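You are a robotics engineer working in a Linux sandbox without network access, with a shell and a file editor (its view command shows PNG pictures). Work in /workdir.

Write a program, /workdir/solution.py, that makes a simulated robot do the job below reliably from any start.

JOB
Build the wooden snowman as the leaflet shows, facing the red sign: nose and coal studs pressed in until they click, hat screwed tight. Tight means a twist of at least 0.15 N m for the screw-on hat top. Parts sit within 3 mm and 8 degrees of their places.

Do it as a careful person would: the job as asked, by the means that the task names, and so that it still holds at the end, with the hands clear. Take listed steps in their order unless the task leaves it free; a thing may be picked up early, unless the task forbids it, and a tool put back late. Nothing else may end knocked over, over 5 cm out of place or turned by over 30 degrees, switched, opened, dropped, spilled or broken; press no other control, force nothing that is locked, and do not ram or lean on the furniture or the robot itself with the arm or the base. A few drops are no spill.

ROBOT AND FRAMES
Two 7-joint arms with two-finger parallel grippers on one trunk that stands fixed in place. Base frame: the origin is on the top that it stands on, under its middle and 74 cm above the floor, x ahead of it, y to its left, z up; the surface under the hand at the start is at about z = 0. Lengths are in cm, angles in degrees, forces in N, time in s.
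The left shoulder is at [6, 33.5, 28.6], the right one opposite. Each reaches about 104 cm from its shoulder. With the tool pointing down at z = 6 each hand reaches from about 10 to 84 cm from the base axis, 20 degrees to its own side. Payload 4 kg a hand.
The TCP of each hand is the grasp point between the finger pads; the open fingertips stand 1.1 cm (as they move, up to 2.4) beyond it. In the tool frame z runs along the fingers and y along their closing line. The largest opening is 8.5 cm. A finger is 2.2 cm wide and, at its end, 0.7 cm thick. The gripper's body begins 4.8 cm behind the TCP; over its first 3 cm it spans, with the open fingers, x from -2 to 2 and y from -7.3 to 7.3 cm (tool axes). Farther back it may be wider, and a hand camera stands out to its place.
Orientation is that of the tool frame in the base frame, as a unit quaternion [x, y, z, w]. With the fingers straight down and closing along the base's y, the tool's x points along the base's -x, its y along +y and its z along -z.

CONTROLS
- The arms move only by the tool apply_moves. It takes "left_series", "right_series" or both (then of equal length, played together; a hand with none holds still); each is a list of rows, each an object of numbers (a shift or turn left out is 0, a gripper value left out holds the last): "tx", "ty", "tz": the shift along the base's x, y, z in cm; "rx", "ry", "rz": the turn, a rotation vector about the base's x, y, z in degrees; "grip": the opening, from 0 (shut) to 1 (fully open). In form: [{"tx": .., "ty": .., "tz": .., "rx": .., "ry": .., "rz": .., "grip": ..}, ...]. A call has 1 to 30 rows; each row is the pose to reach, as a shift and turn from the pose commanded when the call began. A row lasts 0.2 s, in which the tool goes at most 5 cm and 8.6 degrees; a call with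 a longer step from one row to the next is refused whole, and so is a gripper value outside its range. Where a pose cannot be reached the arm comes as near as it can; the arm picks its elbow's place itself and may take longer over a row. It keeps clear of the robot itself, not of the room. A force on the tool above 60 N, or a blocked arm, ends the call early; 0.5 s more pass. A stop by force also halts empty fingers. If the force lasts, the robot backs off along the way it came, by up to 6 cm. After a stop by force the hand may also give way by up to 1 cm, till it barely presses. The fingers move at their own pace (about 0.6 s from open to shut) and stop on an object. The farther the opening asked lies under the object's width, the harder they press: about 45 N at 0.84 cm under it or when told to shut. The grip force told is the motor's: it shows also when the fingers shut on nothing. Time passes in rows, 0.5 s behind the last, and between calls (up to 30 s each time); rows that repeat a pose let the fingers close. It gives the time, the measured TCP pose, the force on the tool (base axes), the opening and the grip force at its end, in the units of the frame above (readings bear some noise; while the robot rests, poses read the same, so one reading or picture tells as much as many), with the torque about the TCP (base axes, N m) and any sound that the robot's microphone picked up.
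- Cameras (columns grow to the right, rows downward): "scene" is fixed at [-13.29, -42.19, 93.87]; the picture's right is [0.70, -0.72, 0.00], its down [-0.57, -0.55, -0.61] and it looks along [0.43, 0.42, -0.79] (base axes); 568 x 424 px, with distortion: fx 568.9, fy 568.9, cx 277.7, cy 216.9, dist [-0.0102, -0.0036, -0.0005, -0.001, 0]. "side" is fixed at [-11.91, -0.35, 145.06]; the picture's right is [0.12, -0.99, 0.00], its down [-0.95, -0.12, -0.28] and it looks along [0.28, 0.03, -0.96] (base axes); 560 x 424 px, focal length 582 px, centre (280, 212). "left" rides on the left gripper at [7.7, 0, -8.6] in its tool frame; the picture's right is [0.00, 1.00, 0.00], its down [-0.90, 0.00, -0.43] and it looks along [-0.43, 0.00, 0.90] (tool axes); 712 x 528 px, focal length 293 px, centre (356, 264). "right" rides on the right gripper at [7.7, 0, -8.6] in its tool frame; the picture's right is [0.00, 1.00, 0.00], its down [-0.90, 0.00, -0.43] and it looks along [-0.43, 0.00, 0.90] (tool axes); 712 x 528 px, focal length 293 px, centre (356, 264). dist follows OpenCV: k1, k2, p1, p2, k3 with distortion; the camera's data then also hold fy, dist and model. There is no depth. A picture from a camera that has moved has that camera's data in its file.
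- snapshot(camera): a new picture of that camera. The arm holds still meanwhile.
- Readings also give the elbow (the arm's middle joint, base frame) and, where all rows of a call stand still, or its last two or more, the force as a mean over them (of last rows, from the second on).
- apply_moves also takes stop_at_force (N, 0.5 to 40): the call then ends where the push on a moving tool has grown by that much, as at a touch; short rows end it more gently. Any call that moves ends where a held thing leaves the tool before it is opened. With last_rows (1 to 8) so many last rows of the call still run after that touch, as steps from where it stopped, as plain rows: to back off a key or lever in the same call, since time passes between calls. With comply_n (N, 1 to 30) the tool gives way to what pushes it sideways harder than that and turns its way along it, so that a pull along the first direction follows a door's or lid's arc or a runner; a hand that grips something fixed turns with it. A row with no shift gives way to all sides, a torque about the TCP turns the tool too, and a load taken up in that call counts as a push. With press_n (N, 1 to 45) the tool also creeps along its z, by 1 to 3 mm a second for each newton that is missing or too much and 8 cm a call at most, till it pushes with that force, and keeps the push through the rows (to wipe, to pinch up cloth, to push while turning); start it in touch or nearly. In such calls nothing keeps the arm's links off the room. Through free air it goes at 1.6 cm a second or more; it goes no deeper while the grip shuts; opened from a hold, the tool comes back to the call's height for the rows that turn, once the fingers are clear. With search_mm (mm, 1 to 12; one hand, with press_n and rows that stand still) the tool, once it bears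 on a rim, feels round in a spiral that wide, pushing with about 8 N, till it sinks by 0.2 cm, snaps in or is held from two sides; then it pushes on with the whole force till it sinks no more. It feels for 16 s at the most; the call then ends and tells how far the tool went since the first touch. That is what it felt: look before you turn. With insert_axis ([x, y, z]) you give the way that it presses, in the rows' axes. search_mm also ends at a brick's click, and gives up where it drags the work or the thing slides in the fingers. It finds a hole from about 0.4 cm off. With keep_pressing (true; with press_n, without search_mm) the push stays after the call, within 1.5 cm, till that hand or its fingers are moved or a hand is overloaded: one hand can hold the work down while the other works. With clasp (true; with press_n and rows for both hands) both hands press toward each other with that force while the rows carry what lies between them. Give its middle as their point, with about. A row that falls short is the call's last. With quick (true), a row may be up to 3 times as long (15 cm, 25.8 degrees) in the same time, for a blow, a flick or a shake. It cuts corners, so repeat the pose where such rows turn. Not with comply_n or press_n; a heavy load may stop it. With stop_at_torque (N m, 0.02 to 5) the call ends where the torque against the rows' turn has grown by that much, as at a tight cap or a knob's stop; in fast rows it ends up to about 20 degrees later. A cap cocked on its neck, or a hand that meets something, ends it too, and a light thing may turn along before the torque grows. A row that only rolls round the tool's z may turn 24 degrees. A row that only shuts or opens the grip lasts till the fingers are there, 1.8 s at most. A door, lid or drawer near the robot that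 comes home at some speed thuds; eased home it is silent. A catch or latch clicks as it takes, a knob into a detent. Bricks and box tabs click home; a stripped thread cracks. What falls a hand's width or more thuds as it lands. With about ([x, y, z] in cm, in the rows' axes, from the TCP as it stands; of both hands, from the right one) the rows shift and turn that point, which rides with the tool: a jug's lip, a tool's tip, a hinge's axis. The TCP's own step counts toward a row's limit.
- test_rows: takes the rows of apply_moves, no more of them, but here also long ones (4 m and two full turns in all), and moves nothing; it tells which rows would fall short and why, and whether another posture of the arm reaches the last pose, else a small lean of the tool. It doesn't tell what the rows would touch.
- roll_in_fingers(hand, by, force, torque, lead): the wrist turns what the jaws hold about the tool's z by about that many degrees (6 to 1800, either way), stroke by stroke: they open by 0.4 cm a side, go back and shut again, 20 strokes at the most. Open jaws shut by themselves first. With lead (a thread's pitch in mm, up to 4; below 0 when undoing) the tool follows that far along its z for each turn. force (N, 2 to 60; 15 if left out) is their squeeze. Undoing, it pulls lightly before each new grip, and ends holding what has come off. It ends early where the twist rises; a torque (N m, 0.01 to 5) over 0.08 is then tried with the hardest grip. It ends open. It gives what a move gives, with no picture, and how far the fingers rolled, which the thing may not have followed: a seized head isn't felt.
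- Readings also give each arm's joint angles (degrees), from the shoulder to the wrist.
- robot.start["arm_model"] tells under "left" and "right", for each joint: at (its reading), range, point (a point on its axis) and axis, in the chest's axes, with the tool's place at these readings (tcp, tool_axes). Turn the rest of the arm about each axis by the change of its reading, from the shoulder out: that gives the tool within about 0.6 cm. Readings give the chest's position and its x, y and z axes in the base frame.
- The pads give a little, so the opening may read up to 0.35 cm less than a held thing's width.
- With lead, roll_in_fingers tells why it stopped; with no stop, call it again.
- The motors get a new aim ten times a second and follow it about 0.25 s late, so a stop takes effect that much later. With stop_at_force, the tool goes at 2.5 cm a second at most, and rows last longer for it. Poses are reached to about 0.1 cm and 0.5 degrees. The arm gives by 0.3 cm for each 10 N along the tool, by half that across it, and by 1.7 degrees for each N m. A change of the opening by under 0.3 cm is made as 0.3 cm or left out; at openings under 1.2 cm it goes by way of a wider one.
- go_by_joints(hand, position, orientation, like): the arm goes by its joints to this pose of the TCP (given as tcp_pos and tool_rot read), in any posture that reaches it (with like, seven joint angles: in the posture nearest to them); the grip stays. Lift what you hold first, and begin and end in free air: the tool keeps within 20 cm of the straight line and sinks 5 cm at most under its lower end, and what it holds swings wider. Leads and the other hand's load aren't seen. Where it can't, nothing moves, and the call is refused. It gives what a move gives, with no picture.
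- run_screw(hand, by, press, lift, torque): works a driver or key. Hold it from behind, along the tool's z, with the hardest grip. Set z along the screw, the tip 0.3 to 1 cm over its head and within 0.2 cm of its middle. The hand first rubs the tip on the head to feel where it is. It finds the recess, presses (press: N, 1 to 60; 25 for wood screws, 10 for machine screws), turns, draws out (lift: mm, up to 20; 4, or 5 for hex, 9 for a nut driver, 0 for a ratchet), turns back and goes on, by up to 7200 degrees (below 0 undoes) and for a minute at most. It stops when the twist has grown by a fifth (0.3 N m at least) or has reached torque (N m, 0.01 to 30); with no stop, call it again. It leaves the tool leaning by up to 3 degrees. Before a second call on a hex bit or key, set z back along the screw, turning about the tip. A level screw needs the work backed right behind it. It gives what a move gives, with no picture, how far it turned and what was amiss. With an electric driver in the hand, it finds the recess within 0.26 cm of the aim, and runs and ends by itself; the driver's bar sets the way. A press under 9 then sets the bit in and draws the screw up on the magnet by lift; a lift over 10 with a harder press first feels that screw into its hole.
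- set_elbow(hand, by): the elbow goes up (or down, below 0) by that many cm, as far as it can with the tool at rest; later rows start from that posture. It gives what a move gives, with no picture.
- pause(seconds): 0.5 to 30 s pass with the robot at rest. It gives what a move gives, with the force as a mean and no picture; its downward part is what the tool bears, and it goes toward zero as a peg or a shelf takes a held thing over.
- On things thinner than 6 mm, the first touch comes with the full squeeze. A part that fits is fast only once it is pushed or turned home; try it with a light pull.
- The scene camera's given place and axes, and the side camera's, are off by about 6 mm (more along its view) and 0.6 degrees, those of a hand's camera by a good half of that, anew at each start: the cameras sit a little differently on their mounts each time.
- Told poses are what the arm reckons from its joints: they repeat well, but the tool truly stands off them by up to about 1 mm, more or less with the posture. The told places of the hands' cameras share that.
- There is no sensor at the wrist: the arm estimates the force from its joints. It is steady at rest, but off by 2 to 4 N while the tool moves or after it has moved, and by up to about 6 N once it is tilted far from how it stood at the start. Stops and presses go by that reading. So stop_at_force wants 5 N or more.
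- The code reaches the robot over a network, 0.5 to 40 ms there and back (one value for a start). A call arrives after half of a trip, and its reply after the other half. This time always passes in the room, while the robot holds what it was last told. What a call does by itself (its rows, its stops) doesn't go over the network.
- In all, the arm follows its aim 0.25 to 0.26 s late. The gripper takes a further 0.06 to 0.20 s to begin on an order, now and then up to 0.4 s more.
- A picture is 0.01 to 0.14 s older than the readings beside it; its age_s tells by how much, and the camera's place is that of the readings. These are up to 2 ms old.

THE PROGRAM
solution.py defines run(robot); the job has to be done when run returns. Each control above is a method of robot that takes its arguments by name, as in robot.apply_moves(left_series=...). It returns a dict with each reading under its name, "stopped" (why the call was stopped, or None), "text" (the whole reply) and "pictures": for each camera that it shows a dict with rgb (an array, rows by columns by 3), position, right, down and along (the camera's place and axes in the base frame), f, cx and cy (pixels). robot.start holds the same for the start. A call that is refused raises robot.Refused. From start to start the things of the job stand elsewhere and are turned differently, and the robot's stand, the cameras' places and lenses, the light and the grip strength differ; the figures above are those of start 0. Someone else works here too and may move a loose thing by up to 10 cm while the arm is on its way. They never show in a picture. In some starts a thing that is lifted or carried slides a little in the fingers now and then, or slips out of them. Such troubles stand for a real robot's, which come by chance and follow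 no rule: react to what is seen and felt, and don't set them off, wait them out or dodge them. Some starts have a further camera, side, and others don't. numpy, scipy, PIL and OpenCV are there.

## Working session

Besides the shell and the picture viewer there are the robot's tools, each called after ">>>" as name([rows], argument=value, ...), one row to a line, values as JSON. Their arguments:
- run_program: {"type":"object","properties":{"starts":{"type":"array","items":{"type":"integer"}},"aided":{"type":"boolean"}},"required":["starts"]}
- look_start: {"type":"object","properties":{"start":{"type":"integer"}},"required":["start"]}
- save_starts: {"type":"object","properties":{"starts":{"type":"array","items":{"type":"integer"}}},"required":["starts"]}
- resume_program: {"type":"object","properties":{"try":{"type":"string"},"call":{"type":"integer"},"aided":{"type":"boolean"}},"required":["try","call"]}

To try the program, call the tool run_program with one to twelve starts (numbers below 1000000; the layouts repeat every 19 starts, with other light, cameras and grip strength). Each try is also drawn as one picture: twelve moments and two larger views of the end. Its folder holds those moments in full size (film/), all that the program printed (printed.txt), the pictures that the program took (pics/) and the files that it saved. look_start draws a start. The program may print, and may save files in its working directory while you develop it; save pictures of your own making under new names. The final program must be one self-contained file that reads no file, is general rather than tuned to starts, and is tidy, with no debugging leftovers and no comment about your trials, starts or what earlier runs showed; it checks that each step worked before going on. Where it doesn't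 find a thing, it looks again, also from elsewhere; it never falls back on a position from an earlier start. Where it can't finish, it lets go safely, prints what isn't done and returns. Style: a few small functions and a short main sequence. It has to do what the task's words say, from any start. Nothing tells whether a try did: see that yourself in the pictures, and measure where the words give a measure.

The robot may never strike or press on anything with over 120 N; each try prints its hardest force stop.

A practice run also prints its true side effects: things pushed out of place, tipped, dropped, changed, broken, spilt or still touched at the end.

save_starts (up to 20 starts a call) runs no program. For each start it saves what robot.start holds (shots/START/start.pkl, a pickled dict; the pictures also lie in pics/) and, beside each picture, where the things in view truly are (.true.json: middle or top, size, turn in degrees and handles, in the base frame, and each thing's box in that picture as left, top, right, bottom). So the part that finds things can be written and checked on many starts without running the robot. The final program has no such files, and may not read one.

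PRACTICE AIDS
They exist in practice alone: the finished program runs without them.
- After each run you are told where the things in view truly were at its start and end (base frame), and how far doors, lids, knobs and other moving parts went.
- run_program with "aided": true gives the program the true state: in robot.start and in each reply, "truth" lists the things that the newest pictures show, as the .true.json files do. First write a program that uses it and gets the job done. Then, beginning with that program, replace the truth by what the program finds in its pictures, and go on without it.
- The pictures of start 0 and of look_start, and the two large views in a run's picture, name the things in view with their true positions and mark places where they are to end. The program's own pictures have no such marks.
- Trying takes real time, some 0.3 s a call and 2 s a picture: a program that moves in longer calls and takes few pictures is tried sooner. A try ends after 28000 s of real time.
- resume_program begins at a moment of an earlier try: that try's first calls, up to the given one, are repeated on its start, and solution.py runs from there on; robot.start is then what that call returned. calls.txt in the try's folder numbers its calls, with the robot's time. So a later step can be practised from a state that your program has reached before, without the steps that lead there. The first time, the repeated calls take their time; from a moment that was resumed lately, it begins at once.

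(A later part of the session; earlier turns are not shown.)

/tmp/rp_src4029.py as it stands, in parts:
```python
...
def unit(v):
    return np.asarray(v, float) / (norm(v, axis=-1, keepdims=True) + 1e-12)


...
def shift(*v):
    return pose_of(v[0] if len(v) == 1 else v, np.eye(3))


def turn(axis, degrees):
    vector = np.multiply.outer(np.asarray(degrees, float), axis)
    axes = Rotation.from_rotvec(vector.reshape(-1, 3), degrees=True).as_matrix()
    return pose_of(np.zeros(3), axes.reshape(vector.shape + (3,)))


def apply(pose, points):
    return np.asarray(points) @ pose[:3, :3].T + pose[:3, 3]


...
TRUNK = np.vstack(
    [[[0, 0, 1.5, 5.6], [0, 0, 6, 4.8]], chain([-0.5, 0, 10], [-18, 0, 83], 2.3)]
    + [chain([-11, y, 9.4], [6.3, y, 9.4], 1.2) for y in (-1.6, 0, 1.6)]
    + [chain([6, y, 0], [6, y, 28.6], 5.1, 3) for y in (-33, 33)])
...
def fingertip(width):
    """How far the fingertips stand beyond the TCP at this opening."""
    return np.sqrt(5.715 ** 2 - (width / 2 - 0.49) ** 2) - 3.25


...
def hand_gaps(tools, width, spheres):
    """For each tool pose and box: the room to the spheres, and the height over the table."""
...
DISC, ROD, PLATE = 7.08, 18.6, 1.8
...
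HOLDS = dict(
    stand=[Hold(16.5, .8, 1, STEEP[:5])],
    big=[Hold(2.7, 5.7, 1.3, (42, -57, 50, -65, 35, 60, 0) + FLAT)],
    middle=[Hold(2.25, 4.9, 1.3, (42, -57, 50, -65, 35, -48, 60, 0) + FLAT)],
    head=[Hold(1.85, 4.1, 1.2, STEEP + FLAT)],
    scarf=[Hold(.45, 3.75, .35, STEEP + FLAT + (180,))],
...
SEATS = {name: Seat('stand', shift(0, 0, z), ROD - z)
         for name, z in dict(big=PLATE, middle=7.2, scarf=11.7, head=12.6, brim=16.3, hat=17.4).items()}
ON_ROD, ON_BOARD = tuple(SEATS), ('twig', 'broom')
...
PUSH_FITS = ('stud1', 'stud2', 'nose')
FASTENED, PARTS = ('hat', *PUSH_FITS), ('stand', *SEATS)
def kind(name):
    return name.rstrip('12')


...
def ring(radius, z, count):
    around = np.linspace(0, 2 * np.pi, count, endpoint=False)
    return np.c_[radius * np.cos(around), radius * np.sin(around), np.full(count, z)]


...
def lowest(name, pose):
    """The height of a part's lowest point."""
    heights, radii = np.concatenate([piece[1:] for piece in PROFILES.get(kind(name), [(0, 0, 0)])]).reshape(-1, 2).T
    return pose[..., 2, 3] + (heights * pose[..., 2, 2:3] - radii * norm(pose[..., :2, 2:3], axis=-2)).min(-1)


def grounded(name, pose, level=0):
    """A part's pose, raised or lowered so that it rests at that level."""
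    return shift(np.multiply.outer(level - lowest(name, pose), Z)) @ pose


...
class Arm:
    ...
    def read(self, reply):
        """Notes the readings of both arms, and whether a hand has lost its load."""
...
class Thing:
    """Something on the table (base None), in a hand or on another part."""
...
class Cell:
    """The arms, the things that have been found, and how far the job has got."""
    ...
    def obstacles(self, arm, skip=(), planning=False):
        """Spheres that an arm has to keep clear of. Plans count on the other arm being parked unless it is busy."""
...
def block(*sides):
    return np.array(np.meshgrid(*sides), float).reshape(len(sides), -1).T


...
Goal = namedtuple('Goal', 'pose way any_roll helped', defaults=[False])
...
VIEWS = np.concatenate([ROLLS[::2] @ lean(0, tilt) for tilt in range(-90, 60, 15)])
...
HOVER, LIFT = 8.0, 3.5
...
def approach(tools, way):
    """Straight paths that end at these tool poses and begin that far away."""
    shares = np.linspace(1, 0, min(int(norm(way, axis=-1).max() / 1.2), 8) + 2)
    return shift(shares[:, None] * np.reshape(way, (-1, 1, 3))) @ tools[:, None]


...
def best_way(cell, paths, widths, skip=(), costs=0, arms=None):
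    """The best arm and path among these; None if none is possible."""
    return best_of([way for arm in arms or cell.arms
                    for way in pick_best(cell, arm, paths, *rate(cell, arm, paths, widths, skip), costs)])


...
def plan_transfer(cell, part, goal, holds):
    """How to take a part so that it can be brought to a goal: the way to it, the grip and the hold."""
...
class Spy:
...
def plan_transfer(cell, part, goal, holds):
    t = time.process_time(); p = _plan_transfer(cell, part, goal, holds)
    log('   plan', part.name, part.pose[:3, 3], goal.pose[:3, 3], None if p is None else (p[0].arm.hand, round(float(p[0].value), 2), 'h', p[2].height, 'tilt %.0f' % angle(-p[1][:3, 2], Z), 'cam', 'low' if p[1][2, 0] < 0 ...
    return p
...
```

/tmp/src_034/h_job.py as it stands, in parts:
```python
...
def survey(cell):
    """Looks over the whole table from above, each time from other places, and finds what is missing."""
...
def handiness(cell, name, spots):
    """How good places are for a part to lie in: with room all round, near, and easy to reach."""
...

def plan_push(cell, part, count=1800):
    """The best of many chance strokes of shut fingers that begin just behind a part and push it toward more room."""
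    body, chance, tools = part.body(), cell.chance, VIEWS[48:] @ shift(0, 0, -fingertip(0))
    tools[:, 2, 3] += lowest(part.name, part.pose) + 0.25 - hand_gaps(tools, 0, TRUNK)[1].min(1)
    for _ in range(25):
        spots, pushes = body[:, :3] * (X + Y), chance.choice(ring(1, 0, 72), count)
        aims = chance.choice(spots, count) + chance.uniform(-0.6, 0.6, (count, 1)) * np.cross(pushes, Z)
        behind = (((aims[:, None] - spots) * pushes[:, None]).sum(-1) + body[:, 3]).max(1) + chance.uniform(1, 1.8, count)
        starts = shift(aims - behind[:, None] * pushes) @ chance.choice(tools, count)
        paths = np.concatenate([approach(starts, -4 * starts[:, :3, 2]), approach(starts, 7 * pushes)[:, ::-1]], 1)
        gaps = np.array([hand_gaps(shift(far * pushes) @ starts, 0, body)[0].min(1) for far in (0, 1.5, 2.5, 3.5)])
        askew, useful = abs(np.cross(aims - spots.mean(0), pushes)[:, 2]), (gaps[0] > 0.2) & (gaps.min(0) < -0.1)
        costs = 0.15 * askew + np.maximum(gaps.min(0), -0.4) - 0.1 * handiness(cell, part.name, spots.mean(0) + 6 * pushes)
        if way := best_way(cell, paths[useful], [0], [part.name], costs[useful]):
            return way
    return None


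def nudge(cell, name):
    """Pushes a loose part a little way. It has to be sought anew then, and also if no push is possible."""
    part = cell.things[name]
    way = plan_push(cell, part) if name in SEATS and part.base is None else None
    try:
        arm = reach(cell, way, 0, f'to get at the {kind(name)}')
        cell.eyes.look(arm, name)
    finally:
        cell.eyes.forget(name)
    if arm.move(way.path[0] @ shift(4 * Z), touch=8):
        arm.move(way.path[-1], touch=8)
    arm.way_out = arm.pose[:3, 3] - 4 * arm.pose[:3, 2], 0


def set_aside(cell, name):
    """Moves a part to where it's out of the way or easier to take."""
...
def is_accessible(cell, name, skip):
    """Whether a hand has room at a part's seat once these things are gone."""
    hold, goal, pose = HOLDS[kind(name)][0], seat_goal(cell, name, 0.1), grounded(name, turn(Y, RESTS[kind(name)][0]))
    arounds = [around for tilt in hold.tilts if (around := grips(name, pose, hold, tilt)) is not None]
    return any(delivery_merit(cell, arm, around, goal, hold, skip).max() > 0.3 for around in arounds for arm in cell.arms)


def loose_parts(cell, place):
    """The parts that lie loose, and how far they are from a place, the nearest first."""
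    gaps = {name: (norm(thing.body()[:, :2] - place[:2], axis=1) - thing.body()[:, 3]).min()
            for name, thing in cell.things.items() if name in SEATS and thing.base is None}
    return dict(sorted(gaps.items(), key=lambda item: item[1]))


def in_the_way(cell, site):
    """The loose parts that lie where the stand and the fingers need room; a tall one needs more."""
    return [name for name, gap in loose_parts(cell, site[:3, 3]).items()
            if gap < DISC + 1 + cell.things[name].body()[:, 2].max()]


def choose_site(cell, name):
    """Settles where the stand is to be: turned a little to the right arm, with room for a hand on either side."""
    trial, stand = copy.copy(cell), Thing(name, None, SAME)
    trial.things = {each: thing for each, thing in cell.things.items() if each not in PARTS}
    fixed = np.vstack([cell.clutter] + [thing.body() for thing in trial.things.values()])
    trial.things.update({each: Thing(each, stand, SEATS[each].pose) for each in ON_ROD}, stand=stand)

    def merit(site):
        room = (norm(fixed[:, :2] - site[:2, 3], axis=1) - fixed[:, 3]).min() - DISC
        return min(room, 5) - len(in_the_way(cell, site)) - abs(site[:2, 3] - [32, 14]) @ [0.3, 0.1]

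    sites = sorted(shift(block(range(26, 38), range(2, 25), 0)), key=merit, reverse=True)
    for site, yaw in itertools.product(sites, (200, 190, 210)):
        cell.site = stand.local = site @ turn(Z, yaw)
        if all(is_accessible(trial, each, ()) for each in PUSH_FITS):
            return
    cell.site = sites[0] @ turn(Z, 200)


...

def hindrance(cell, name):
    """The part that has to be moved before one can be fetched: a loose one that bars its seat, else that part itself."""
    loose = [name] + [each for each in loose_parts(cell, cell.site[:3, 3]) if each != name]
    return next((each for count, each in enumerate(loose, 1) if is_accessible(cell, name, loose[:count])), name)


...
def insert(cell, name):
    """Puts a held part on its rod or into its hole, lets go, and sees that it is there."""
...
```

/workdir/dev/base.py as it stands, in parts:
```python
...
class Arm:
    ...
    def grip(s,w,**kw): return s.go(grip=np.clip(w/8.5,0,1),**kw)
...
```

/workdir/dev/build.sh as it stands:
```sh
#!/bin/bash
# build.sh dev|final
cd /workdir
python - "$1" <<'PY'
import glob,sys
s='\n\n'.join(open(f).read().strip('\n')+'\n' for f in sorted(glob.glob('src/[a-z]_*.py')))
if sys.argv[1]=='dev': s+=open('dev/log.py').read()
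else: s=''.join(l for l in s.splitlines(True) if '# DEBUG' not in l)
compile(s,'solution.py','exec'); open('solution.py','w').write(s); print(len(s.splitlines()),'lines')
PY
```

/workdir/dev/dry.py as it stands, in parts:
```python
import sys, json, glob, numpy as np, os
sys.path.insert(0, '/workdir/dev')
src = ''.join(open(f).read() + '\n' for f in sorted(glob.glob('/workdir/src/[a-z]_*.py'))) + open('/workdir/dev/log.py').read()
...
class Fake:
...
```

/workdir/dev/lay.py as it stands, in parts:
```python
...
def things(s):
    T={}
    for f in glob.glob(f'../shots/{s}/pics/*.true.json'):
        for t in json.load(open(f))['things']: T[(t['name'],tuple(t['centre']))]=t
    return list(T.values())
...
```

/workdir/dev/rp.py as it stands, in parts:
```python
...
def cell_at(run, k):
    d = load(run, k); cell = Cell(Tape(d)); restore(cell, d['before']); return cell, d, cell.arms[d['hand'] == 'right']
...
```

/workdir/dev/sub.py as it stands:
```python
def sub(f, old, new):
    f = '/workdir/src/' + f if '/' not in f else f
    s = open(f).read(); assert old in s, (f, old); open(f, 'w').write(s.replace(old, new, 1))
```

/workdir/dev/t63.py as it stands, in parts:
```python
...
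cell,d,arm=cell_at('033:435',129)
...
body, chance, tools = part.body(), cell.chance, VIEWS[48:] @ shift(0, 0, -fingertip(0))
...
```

View /tmp/a.png

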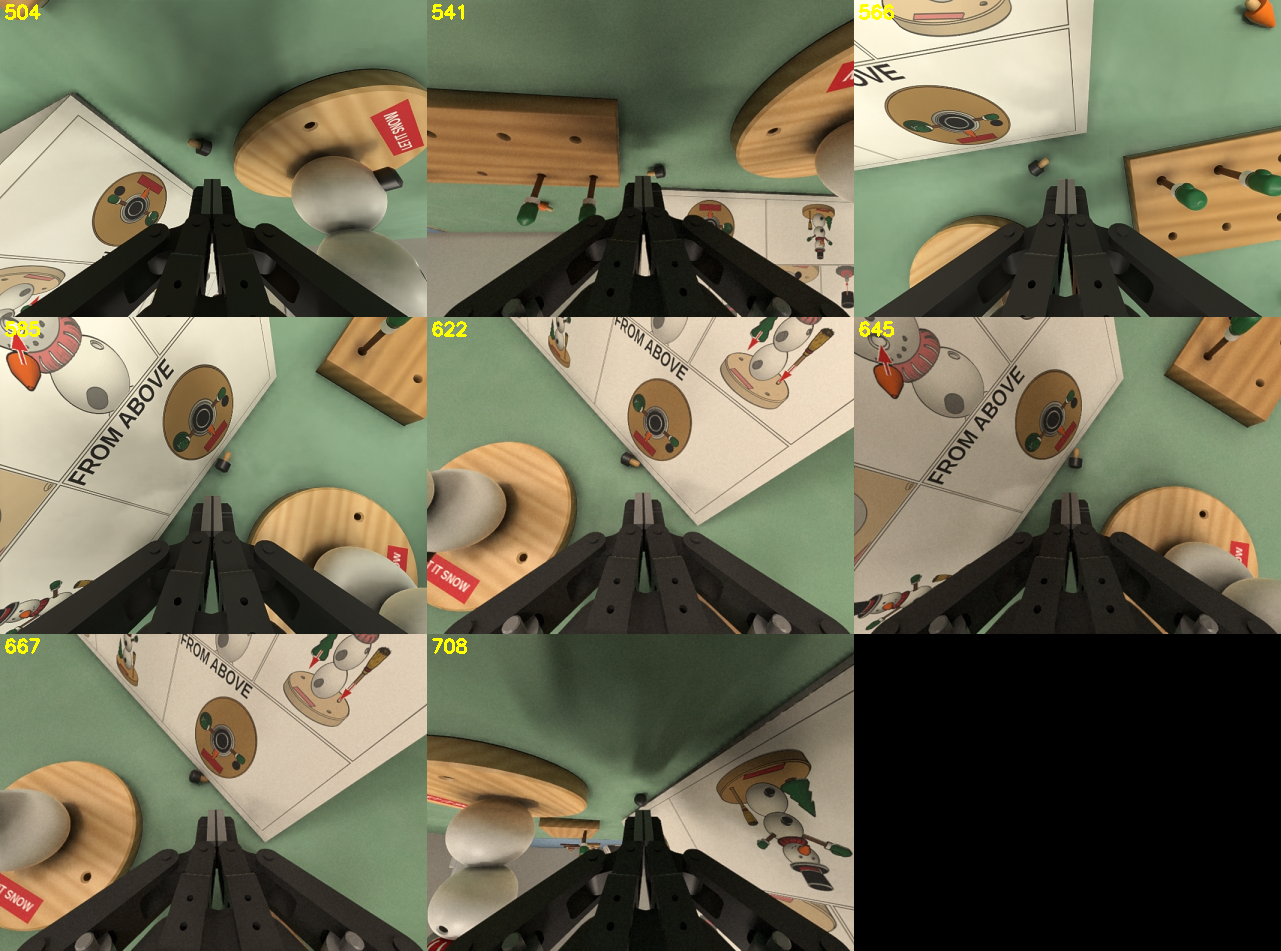

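```bash
cd /workdir/dev; export OMP_NUM_THREADS=1; cat > /tmp/e4.py <<'E'
import sys,re; sys.path.insert(0,'/workdir/dev')
from sub import sub
s=open('/workdir/src/h_job.py').read()
old=s[s.index('def plan_push'):s.index('def nudge')]
new='''def freedom(cell, name, spot):
    """The share of all directions that the fingers could close in round a small part at that place."""
    tools = shift(spot + 0.8 * Z) @ VIEWS[48:] @ shift(0, 0, -fingertip(3))
    room = hand_gaps(tools, 3, cell.obstacles(cell.arms[0], [name], planning=True))[0].min(1)
    return (room > 0.2).reshape(-1, 12).any(0).mean()


def strokes(part, pushes, chance):
    """Chance poses of shut fingers just behind a part, one for each push; and how badly they would meet it."""
    body, tools, count = part.body(), VIEWS[48:] @ shift(0, 0, -fingertip(0)), len(pushes)
    tools[:, 2, 3] += lowest(part.name, part.pose) + 0.25 - hand_gaps(tools, 0, TRUNK)[1].min(1)
    spots = body[:, :3] * (X + Y)
    aims = chance.choice(spots, count) + chance.uniform(-0.6, 0.6, (count, 1)) * np.cross(pushes, Z)
    behind = (((aims[:, None] - spots) * pushes[:, None]).sum(-1) + body[:, 3]).max(1) + chance.uniform(1, 1.8, count)
    starts = shift(aims - behind[:, None] * pushes) @ chance.choice(tools, count)
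    gaps = np.array([hand_gaps(shift(far * pushes) @ starts, 0, body)[0].min(1) for far in (0, 1.5, 2.5, 3.5)])
    costs = 0.15 * abs(np.cross(aims - spots.mean(0), pushes)[:, 2]) + np.maximum(gaps.min(0), -0.4)
    return starts, np.where((gaps[0] > 0.2) & (gaps.min(0) < -0.1), costs, np.inf)


def plan_push(cell, part):
    """The best of many strokes that push a part toward where it is easier to grip."""
    pushes = np.tile(ring(1, 0, 72), (25, 1))
    ends = part.body()[:, :3].mean(0) * (X + Y) + 5.5 * pushes[:72]
    gains = 0.1 * handiness(cell, part.name, ends) + [1.5 * freedom(cell, part.name, end) for end in ends]
    for _ in range(25):
        starts, costs = strokes(part, pushes, cell.chance)
        paths = np.concatenate([approach(starts, -4 * starts[:, :3, 2]), approach(starts, 7 * pushes)[:, ::-1]], 1)
        useful, costs = np.isfinite(costs), costs - np.resize(gains, len(costs))
        if way := best_way(cell, paths[useful], [0], [part.name], costs[useful]):
            return way
    return None


'''
sub('h_job.py',old,new)
s=open('/workdir/src/h_job.py').read()
old=s[s.index('def choose_site'):s.index('def hindrance')]
new='''def foresee(cell, site, left=()):
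    """A copy of the cell with the stand on a site and what goes on its rod; only these parts still lie about."""
    trial, stand = copy.copy(cell), Thing('stand', None, site)
    trial.things = {name: thing for name, thing in cell.things.items() if name in left or name not in PARTS}
    trial.things.update({name: Thing(name, stand, SEATS[name].pose) for name in ON_ROD if name not in left}, stand=stand)
    return trial


def is_hemmed_in(cell, name):
    """Whether a loose part can be gripped now, but hardly at its turn, with the snowman beside it."""
    part = cell.things[name]
    nearer = shift(1.5 * unit((part.pose - cell.site)[:3, 3] * (X + Y))) @ cell.site
    goal, then = Goal(part.pose, LIFT * Z, True), foresee(cell, nearer, PARTS[PARTS.index(name):])
    return not plan_transfer(then, part, goal, HOLDS[kind(name)]) and plan_transfer(cell, part, goal, HOLDS[kind(name)])


def choose_site(cell, name):
    """Settles where the stand is to be: turned a little to the right arm, with room for a hand on either side."""
    fixed = np.vstack([cell.clutter] + [thing.body() for thing in cell.things.values() if thing.name not in PARTS])

    def merit(site):
        room = (norm(fixed[:, :2] - site[:2, 3], axis=1) - fixed[:, 3]).min() - DISC
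        return min(room, 5) - len(in_the_way(cell, site)) - abs(site[:2, 3] - [32, 14]) @ [0.3, 0.1]

    sites = sorted(shift(block(range(26, 38), range(2, 25), 0)), key=merit, reverse=True)
    for site, yaw in itertools.product(sites, (200, 190, 210)):
        cell.site = site @ turn(Z, yaw)
        if all(is_accessible(foresee(cell, cell.site), each, ()) for each in PUSH_FITS):
            return
    cell.site = sites[0] @ turn(Z, 200)


def set_up(cell, name):
    """Clears the stand's site and takes away what the snowman would hem in, then moves the stand there."""
    if blocking := in_the_way(cell, cell.site):
        return set_aside(cell, blocking[0])
    for each, gap in loose_parts(cell, cell.site[:3, 3]).items():
        if gap < 18 and kind(each) not in ON_BOARD and cell.setbacks[each] < 2 and is_hemmed_in(cell, each):
            cell.setbacks[each] += 1
            return set_aside(cell, each)
    set_aside(cell, name)


'''
sub('h_job.py',old,new)
E
python /tmp/e4.py; cat > t67.py <<'E'
# which parts would be hemmed in, for each layout and several margins
import dry
from dry import *
for lay in map(int,sys.argv[1:]):
    dry.LOGFILE='/tmp/t67_%d.txt'%os.getpid(); cell=Cell(Spy(Fake(lay))); survey(cell); choose_site(cell,'stand'); t=time.time(); out=[]
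    block_=in_the_way(cell,cell.site)
    for n,gap in loose_parts(cell,cell.site[:3,3]).items():
        if gap<18 and kind(n) not in ON_BOARD and n not in block_:
            part=cell.things[n]; goal=Goal(part.pose,LIFT*Z,True); v=[]
            for m in (0,1,1.5,2.5):
                nearer=shift(m*unit((part.pose-cell.site)[:3,3]*(X+Y)))@cell.site
                p=plan_transfer(foresee(cell,nearer,PARTS[PARTS.index(n):]),part,goal,HOLDS[kind(n)]); v.append('%.2f'%p[0].value if p else '--')
            p=plan_transfer(cell,part,goal,HOLDS[kind(n)])
            if '--' in v or min(map(float,v))<.45: out.append('%s gap %.0f %s now %s'%(n,gap,'/'.join(v),'%.2f'%p[0].value if p else '--'))
    print(lay,cell.site[:2,3],block_,out,'%.0fs'%(time.time()-t),flush=True)
E
(python t67.py 0 1 2 3 4 5 6 7 8 9 > /tmp/o1.txt 2>&1 & python t67.py 10 11 12 13 14 15 16 17 18 > /tmp/o2.txt 2>&1; wait); cat /tmp/o1.txt /tmp/o2.txt | cut -c1-250
```

```text
0 [30. 14.] ['big', 'hat'] ['nose gap 9 0.70/--/--/-- now 0.86'] 20s
1 [32. 14.] [] [] 8s
2 [32.  7.] [] [] 6s
3 [32. 14.] ['head'] ['nose gap 10 0.69/--/--/-- now 0.86'] 14s
4 [28. 14.] [] ['stud1 gap 9 0.87/0.76/--/-- now 0.89'] 16s
5 [32.  7.] ['tree'] [] 12s
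6 [32. 19.] ['stud1', 'tree', 'stud2'] ['nose gap 11 0.69/0.63/--/-- now 0.71'] 8s
7 [30. 14.] ['big', 'tree'] ['scarf gap 9 0.77/0.52/--/-- now 0.93', 'stud1 gap 10 0.83/--/--/-- now 0.86'] 16s
8 [33. 21.] ['head'] ['stud2 gap 9 --/--/--/-- now 0.82', 'nose gap 11 0.90/0.81/0.76/-- now 0.89'] 16s
9 [33. 13.] [] [] 13s
10 [29. 13.] [] ['stud1 gap 9 --/--/--/-- now 0.86', 'stud2 gap 11 0.62/0.59/0.46/-- now --'] 15s
11 [26. 14.] [] [] 29s
12 [32.  7.] ['big'] [] 9s
13 [32. 16.] ['big'] [] 12s
14 [32. 14.] ['head', 'big'] [] 13s
15 [32. 13.] ['head'] ['middle gap 11 0.77/0.72/0.67/0.42 now 0.91'] 8s
16 [32.  8.] [] [] 12s
17 [32.  8.] ['nose', 'tree'] ['stud1 gap 9 --/--/--/-- now 0.86'] 13s
18 [32. 13.] [] ['stud2 gap 10 0.81/--/--/-- now 0.86'] 9s
```

```bash
cd /workdir/dev; export OMP_NUM_THREADS=1; sed -i 's/nearer = shift(1.5 \* unit((part.pose - cell.site)/nearer = shift(unit((part.pose - cell.site)/' ../src/h_job.py; cat > t68.py <<'E'
import rp
from rp import *
rp.log=lambda *a:None
cell,d,arm=cell_at('032:428',85)
for a in cell.arms: a.way_out=None; a.course=[]
st=cell.things['stand']; st.local=shift(28.8,12.8,0)@turn(Z,200); cell.site=st.local
part=cell.things['stud2']
def setp(x,y,yaw): part.local=grounded('stud2',shift(x,y,0)@turn(Z,yaw)@turn(Y,90)@shift(-1*Z))
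def can(): return plan_transfer(cell,part,Goal(part.pose,LIFT*Z,True),HOLDS['stud'])
for x,y in eval(sys.argv[1]):
  for seed in range(2):
    cell.chance=np.random.default_rng(seed); setp(x,y,cell.chance.uniform(0,360)); out='(%.0f,%.0f)'%(x,y); t=time.time()
    for i in range(5):
        if i and can(): out+=' OK'; break
        w=plan_push(cell,part)
        if not w: out+=' none'; continue
        tip=apply(w.path[-1],fingertip(0)*Z); way=unit(w.path[-1][:3,3]-apply(w.path[0],4*Z)); p0=apply(part.pose,Z); p=p0+way*((tip-p0)@way+1.6)
        ob=cell.obstacles(cell.arms[0],['stud2'],True)
        for s in np.linspace(1,0,12):
            q=p0+s*(p-p0); q[2]=.7
            if (norm(ob[:,:3]-q,axis=1)-ob[:,3]).min()>.4: break
        setp(q[0],q[1],cell.chance.uniform(0,360)); out+=' %s(%.0f,%.0f)f%.1f'%(w.arm.hand[0],q[0],q[1],freedom(cell,'stud2',q*(X+Y)))
    print(out,'%.0fs'%(time.time()-t),flush=True)
E
(timeout 280 python t68.py '[(37,6.7),(37,-1),(41.5,4)]' > /tmp/o1.txt 2>&1 & timeout 280 python t68.py '[(42.1,10.1),(38,14),(43,20)]' > /tmp/o2.txt 2>&1; wait); cat /tmp/o1.txt /tmp/o2.txt | cut -c1-250
```

```text
(37,7) r(36,1)f1.0 r(31,0)f1.0 OK 20s
(37,7) r(38,0)f0.9 OK 12s
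(37,-1) r(31,1)f1.0 OK 7s
(37,-1) r(31,1)f1.0 OK 7s
(42,4) r(41,10)f0.7 l(39,4)f0.8 OK 21s
(42,4) r(42,-2)f0.2 r(38,3)f0.8 OK 15s
(42,10) r(43,16)f0.1 r(43,22)f0.6 OK 18s
(42,10) r(41,16)f1.0 OK 10s
(38,14) r(39,20)f1.0 OK 14s
(38,14) r(39,20)f1.0 OK 14s
(43,20) r(41,26)f1.0 OK 8s
(43,20) r(42,26)f1.0 OK 9s
```

```bash
cd /workdir/dev; export OMP_NUM_THREADS=1; (python dry.py 10 17 0 > /tmp/o1.txt 2>&1 & python dry.py 8 7 18 > /tmp/o2.txt 2>&1; wait); cat /tmp/o1.txt /tmp/o2.txt | cut -c1-250; sed -n '/^def in_the_way/,/^def hindrance/p' ../src/h_job.py
```

```text
== layout 10
the snowman is built
   sim 1032 cpu 65 aside {'stud1': 1, 'stand': 1} unreach 0 trees 5 pics 145 high ['tree30']
== layout 17
the snowman is built
   sim 1170 cpu 70 aside {'nose': 1, 'tree': 1, 'stud1': 1, 'stand': 1} unreach 0 trees 6 pics 149 high []
== layout 0
the snowman is built
   sim 1188 cpu 68 aside {'big': 1, 'hat': 1, 'nose': 1, 'stand': 1} unreach 0 trees 5 pics 149 high ['head29']
== layout 8
the snowman is built
   sim 1230 cpu 69 aside {'head': 1, 'stud2': 2, 'stand': 1, 'stud1': 1} unreach 0 trees 6 pics 151 high ['brim29', 'twig229']
== layout 7
the snowman is built
   sim 1159 cpu 77 aside {'big': 1, 'tree': 1, 'stud1': 1, 'stand': 1} unreach 0 trees 3 pics 149 high []
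== layout 18
the snowman is built
   sim 1099 cpu 61 aside {'stud2': 1, 'stand': 1} unreach 0 trees 4 pics 145 high ['brim29', 'twig233']
def in_the_way(cell, site):
    """The loose parts that lie where the stand and the fingers need room; a tall one needs more."""
    return [name for name, gap in loose_parts(cell, site[:3, 3]).items()
            if gap < DISC + 1 + cell.things[name].body()[:, 2].max()]


def foresee(cell, site, left=()):
    """A copy of the cell with the stand on a site and what goes on its rod; only these parts still lie about."""
    trial, stand = copy.copy(cell), Thing('stand', None, site)
    trial.things = {name: thing for name, thing in cell.things.items() if name in left or name not in PARTS}
    trial.things.update({name: Thing(name, stand, SEATS[name].pose) for name in ON_ROD if name not in left}, stand=stand)
    return trial


def is_hemmed_in(cell, name):
    """Whether a loose part can be gripped now, but hardly at its turn, with the snowman beside it."""
    part = cell.things[name]
    nearer = shift(unit((part.pose - cell.site)[:3, 3] * (X + Y))) @ cell.site
    goal, then = Goal(part.pose, LIFT * Z, True), foresee(cell, nearer, PARTS[PARTS.index(name):])
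    return not plan_transfer(then, part, goal, HOLDS[kind(name)]) and plan_transfer(cell, part, goal, HOLDS[kind(name)])


def choose_site(cell, name):
    """Settles where the stand is to be: turned a little to the right arm, with room for a hand on either side."""
    fixed = np.vstack([cell.clutter] + [thing.body() for thing in cell.things.values() if thing.name not in PARTS])

    def merit(site):
        room = (norm(fixed[:, :2] - site[:2, 3], axis=1) - fixed[:, 3]).min() - DISC
        return min(room, 5) - len(in_the_way(cell, site)) - abs(site[:2, 3] - [32, 14]) @ [0.3, 0.1]

    sites = sorted(shift(block(range(26, 38), range(2, 25), 0)), key=merit, reverse=True)
    for site, yaw in itertools.product(sites, (200, 190, 210)):
        cell.site = site @ turn(Z, yaw)
        if all(is_accessible(foresee(cell, cell.site), each, ()) for each in PUSH_FITS):
            return
    cell.site = sites[0] @ turn(Z, 200)


def set_up(cell, name):
    """Clears the stand's site and takes away what the snowman would hem in, then moves the stand there."""
    if blocking := in_the_way(cell, cell.site):
        return set_aside(cell, blocking[0])
    for each, gap in loose_parts(cell, cell.site[:3, 3]).items():
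        if gap < 18 and kind(each) not in ON_BOARD and cell.setbacks[each] < 2 and is_hemmed_in(cell, each):
            cell.setbacks[each] += 1
            return set_aside(cell, each)
    set_aside(cell, name)


def hindrance(cell, name):
```

```bash
cd /workdir; dev/build.sh final; grep -c 'DEBUG' solution.py; cp solution.py /tmp/solution_035.py; rm -rf /tmp/src_035; cp -r src /tmp/src_035
```

```text
2022 lines
0
```

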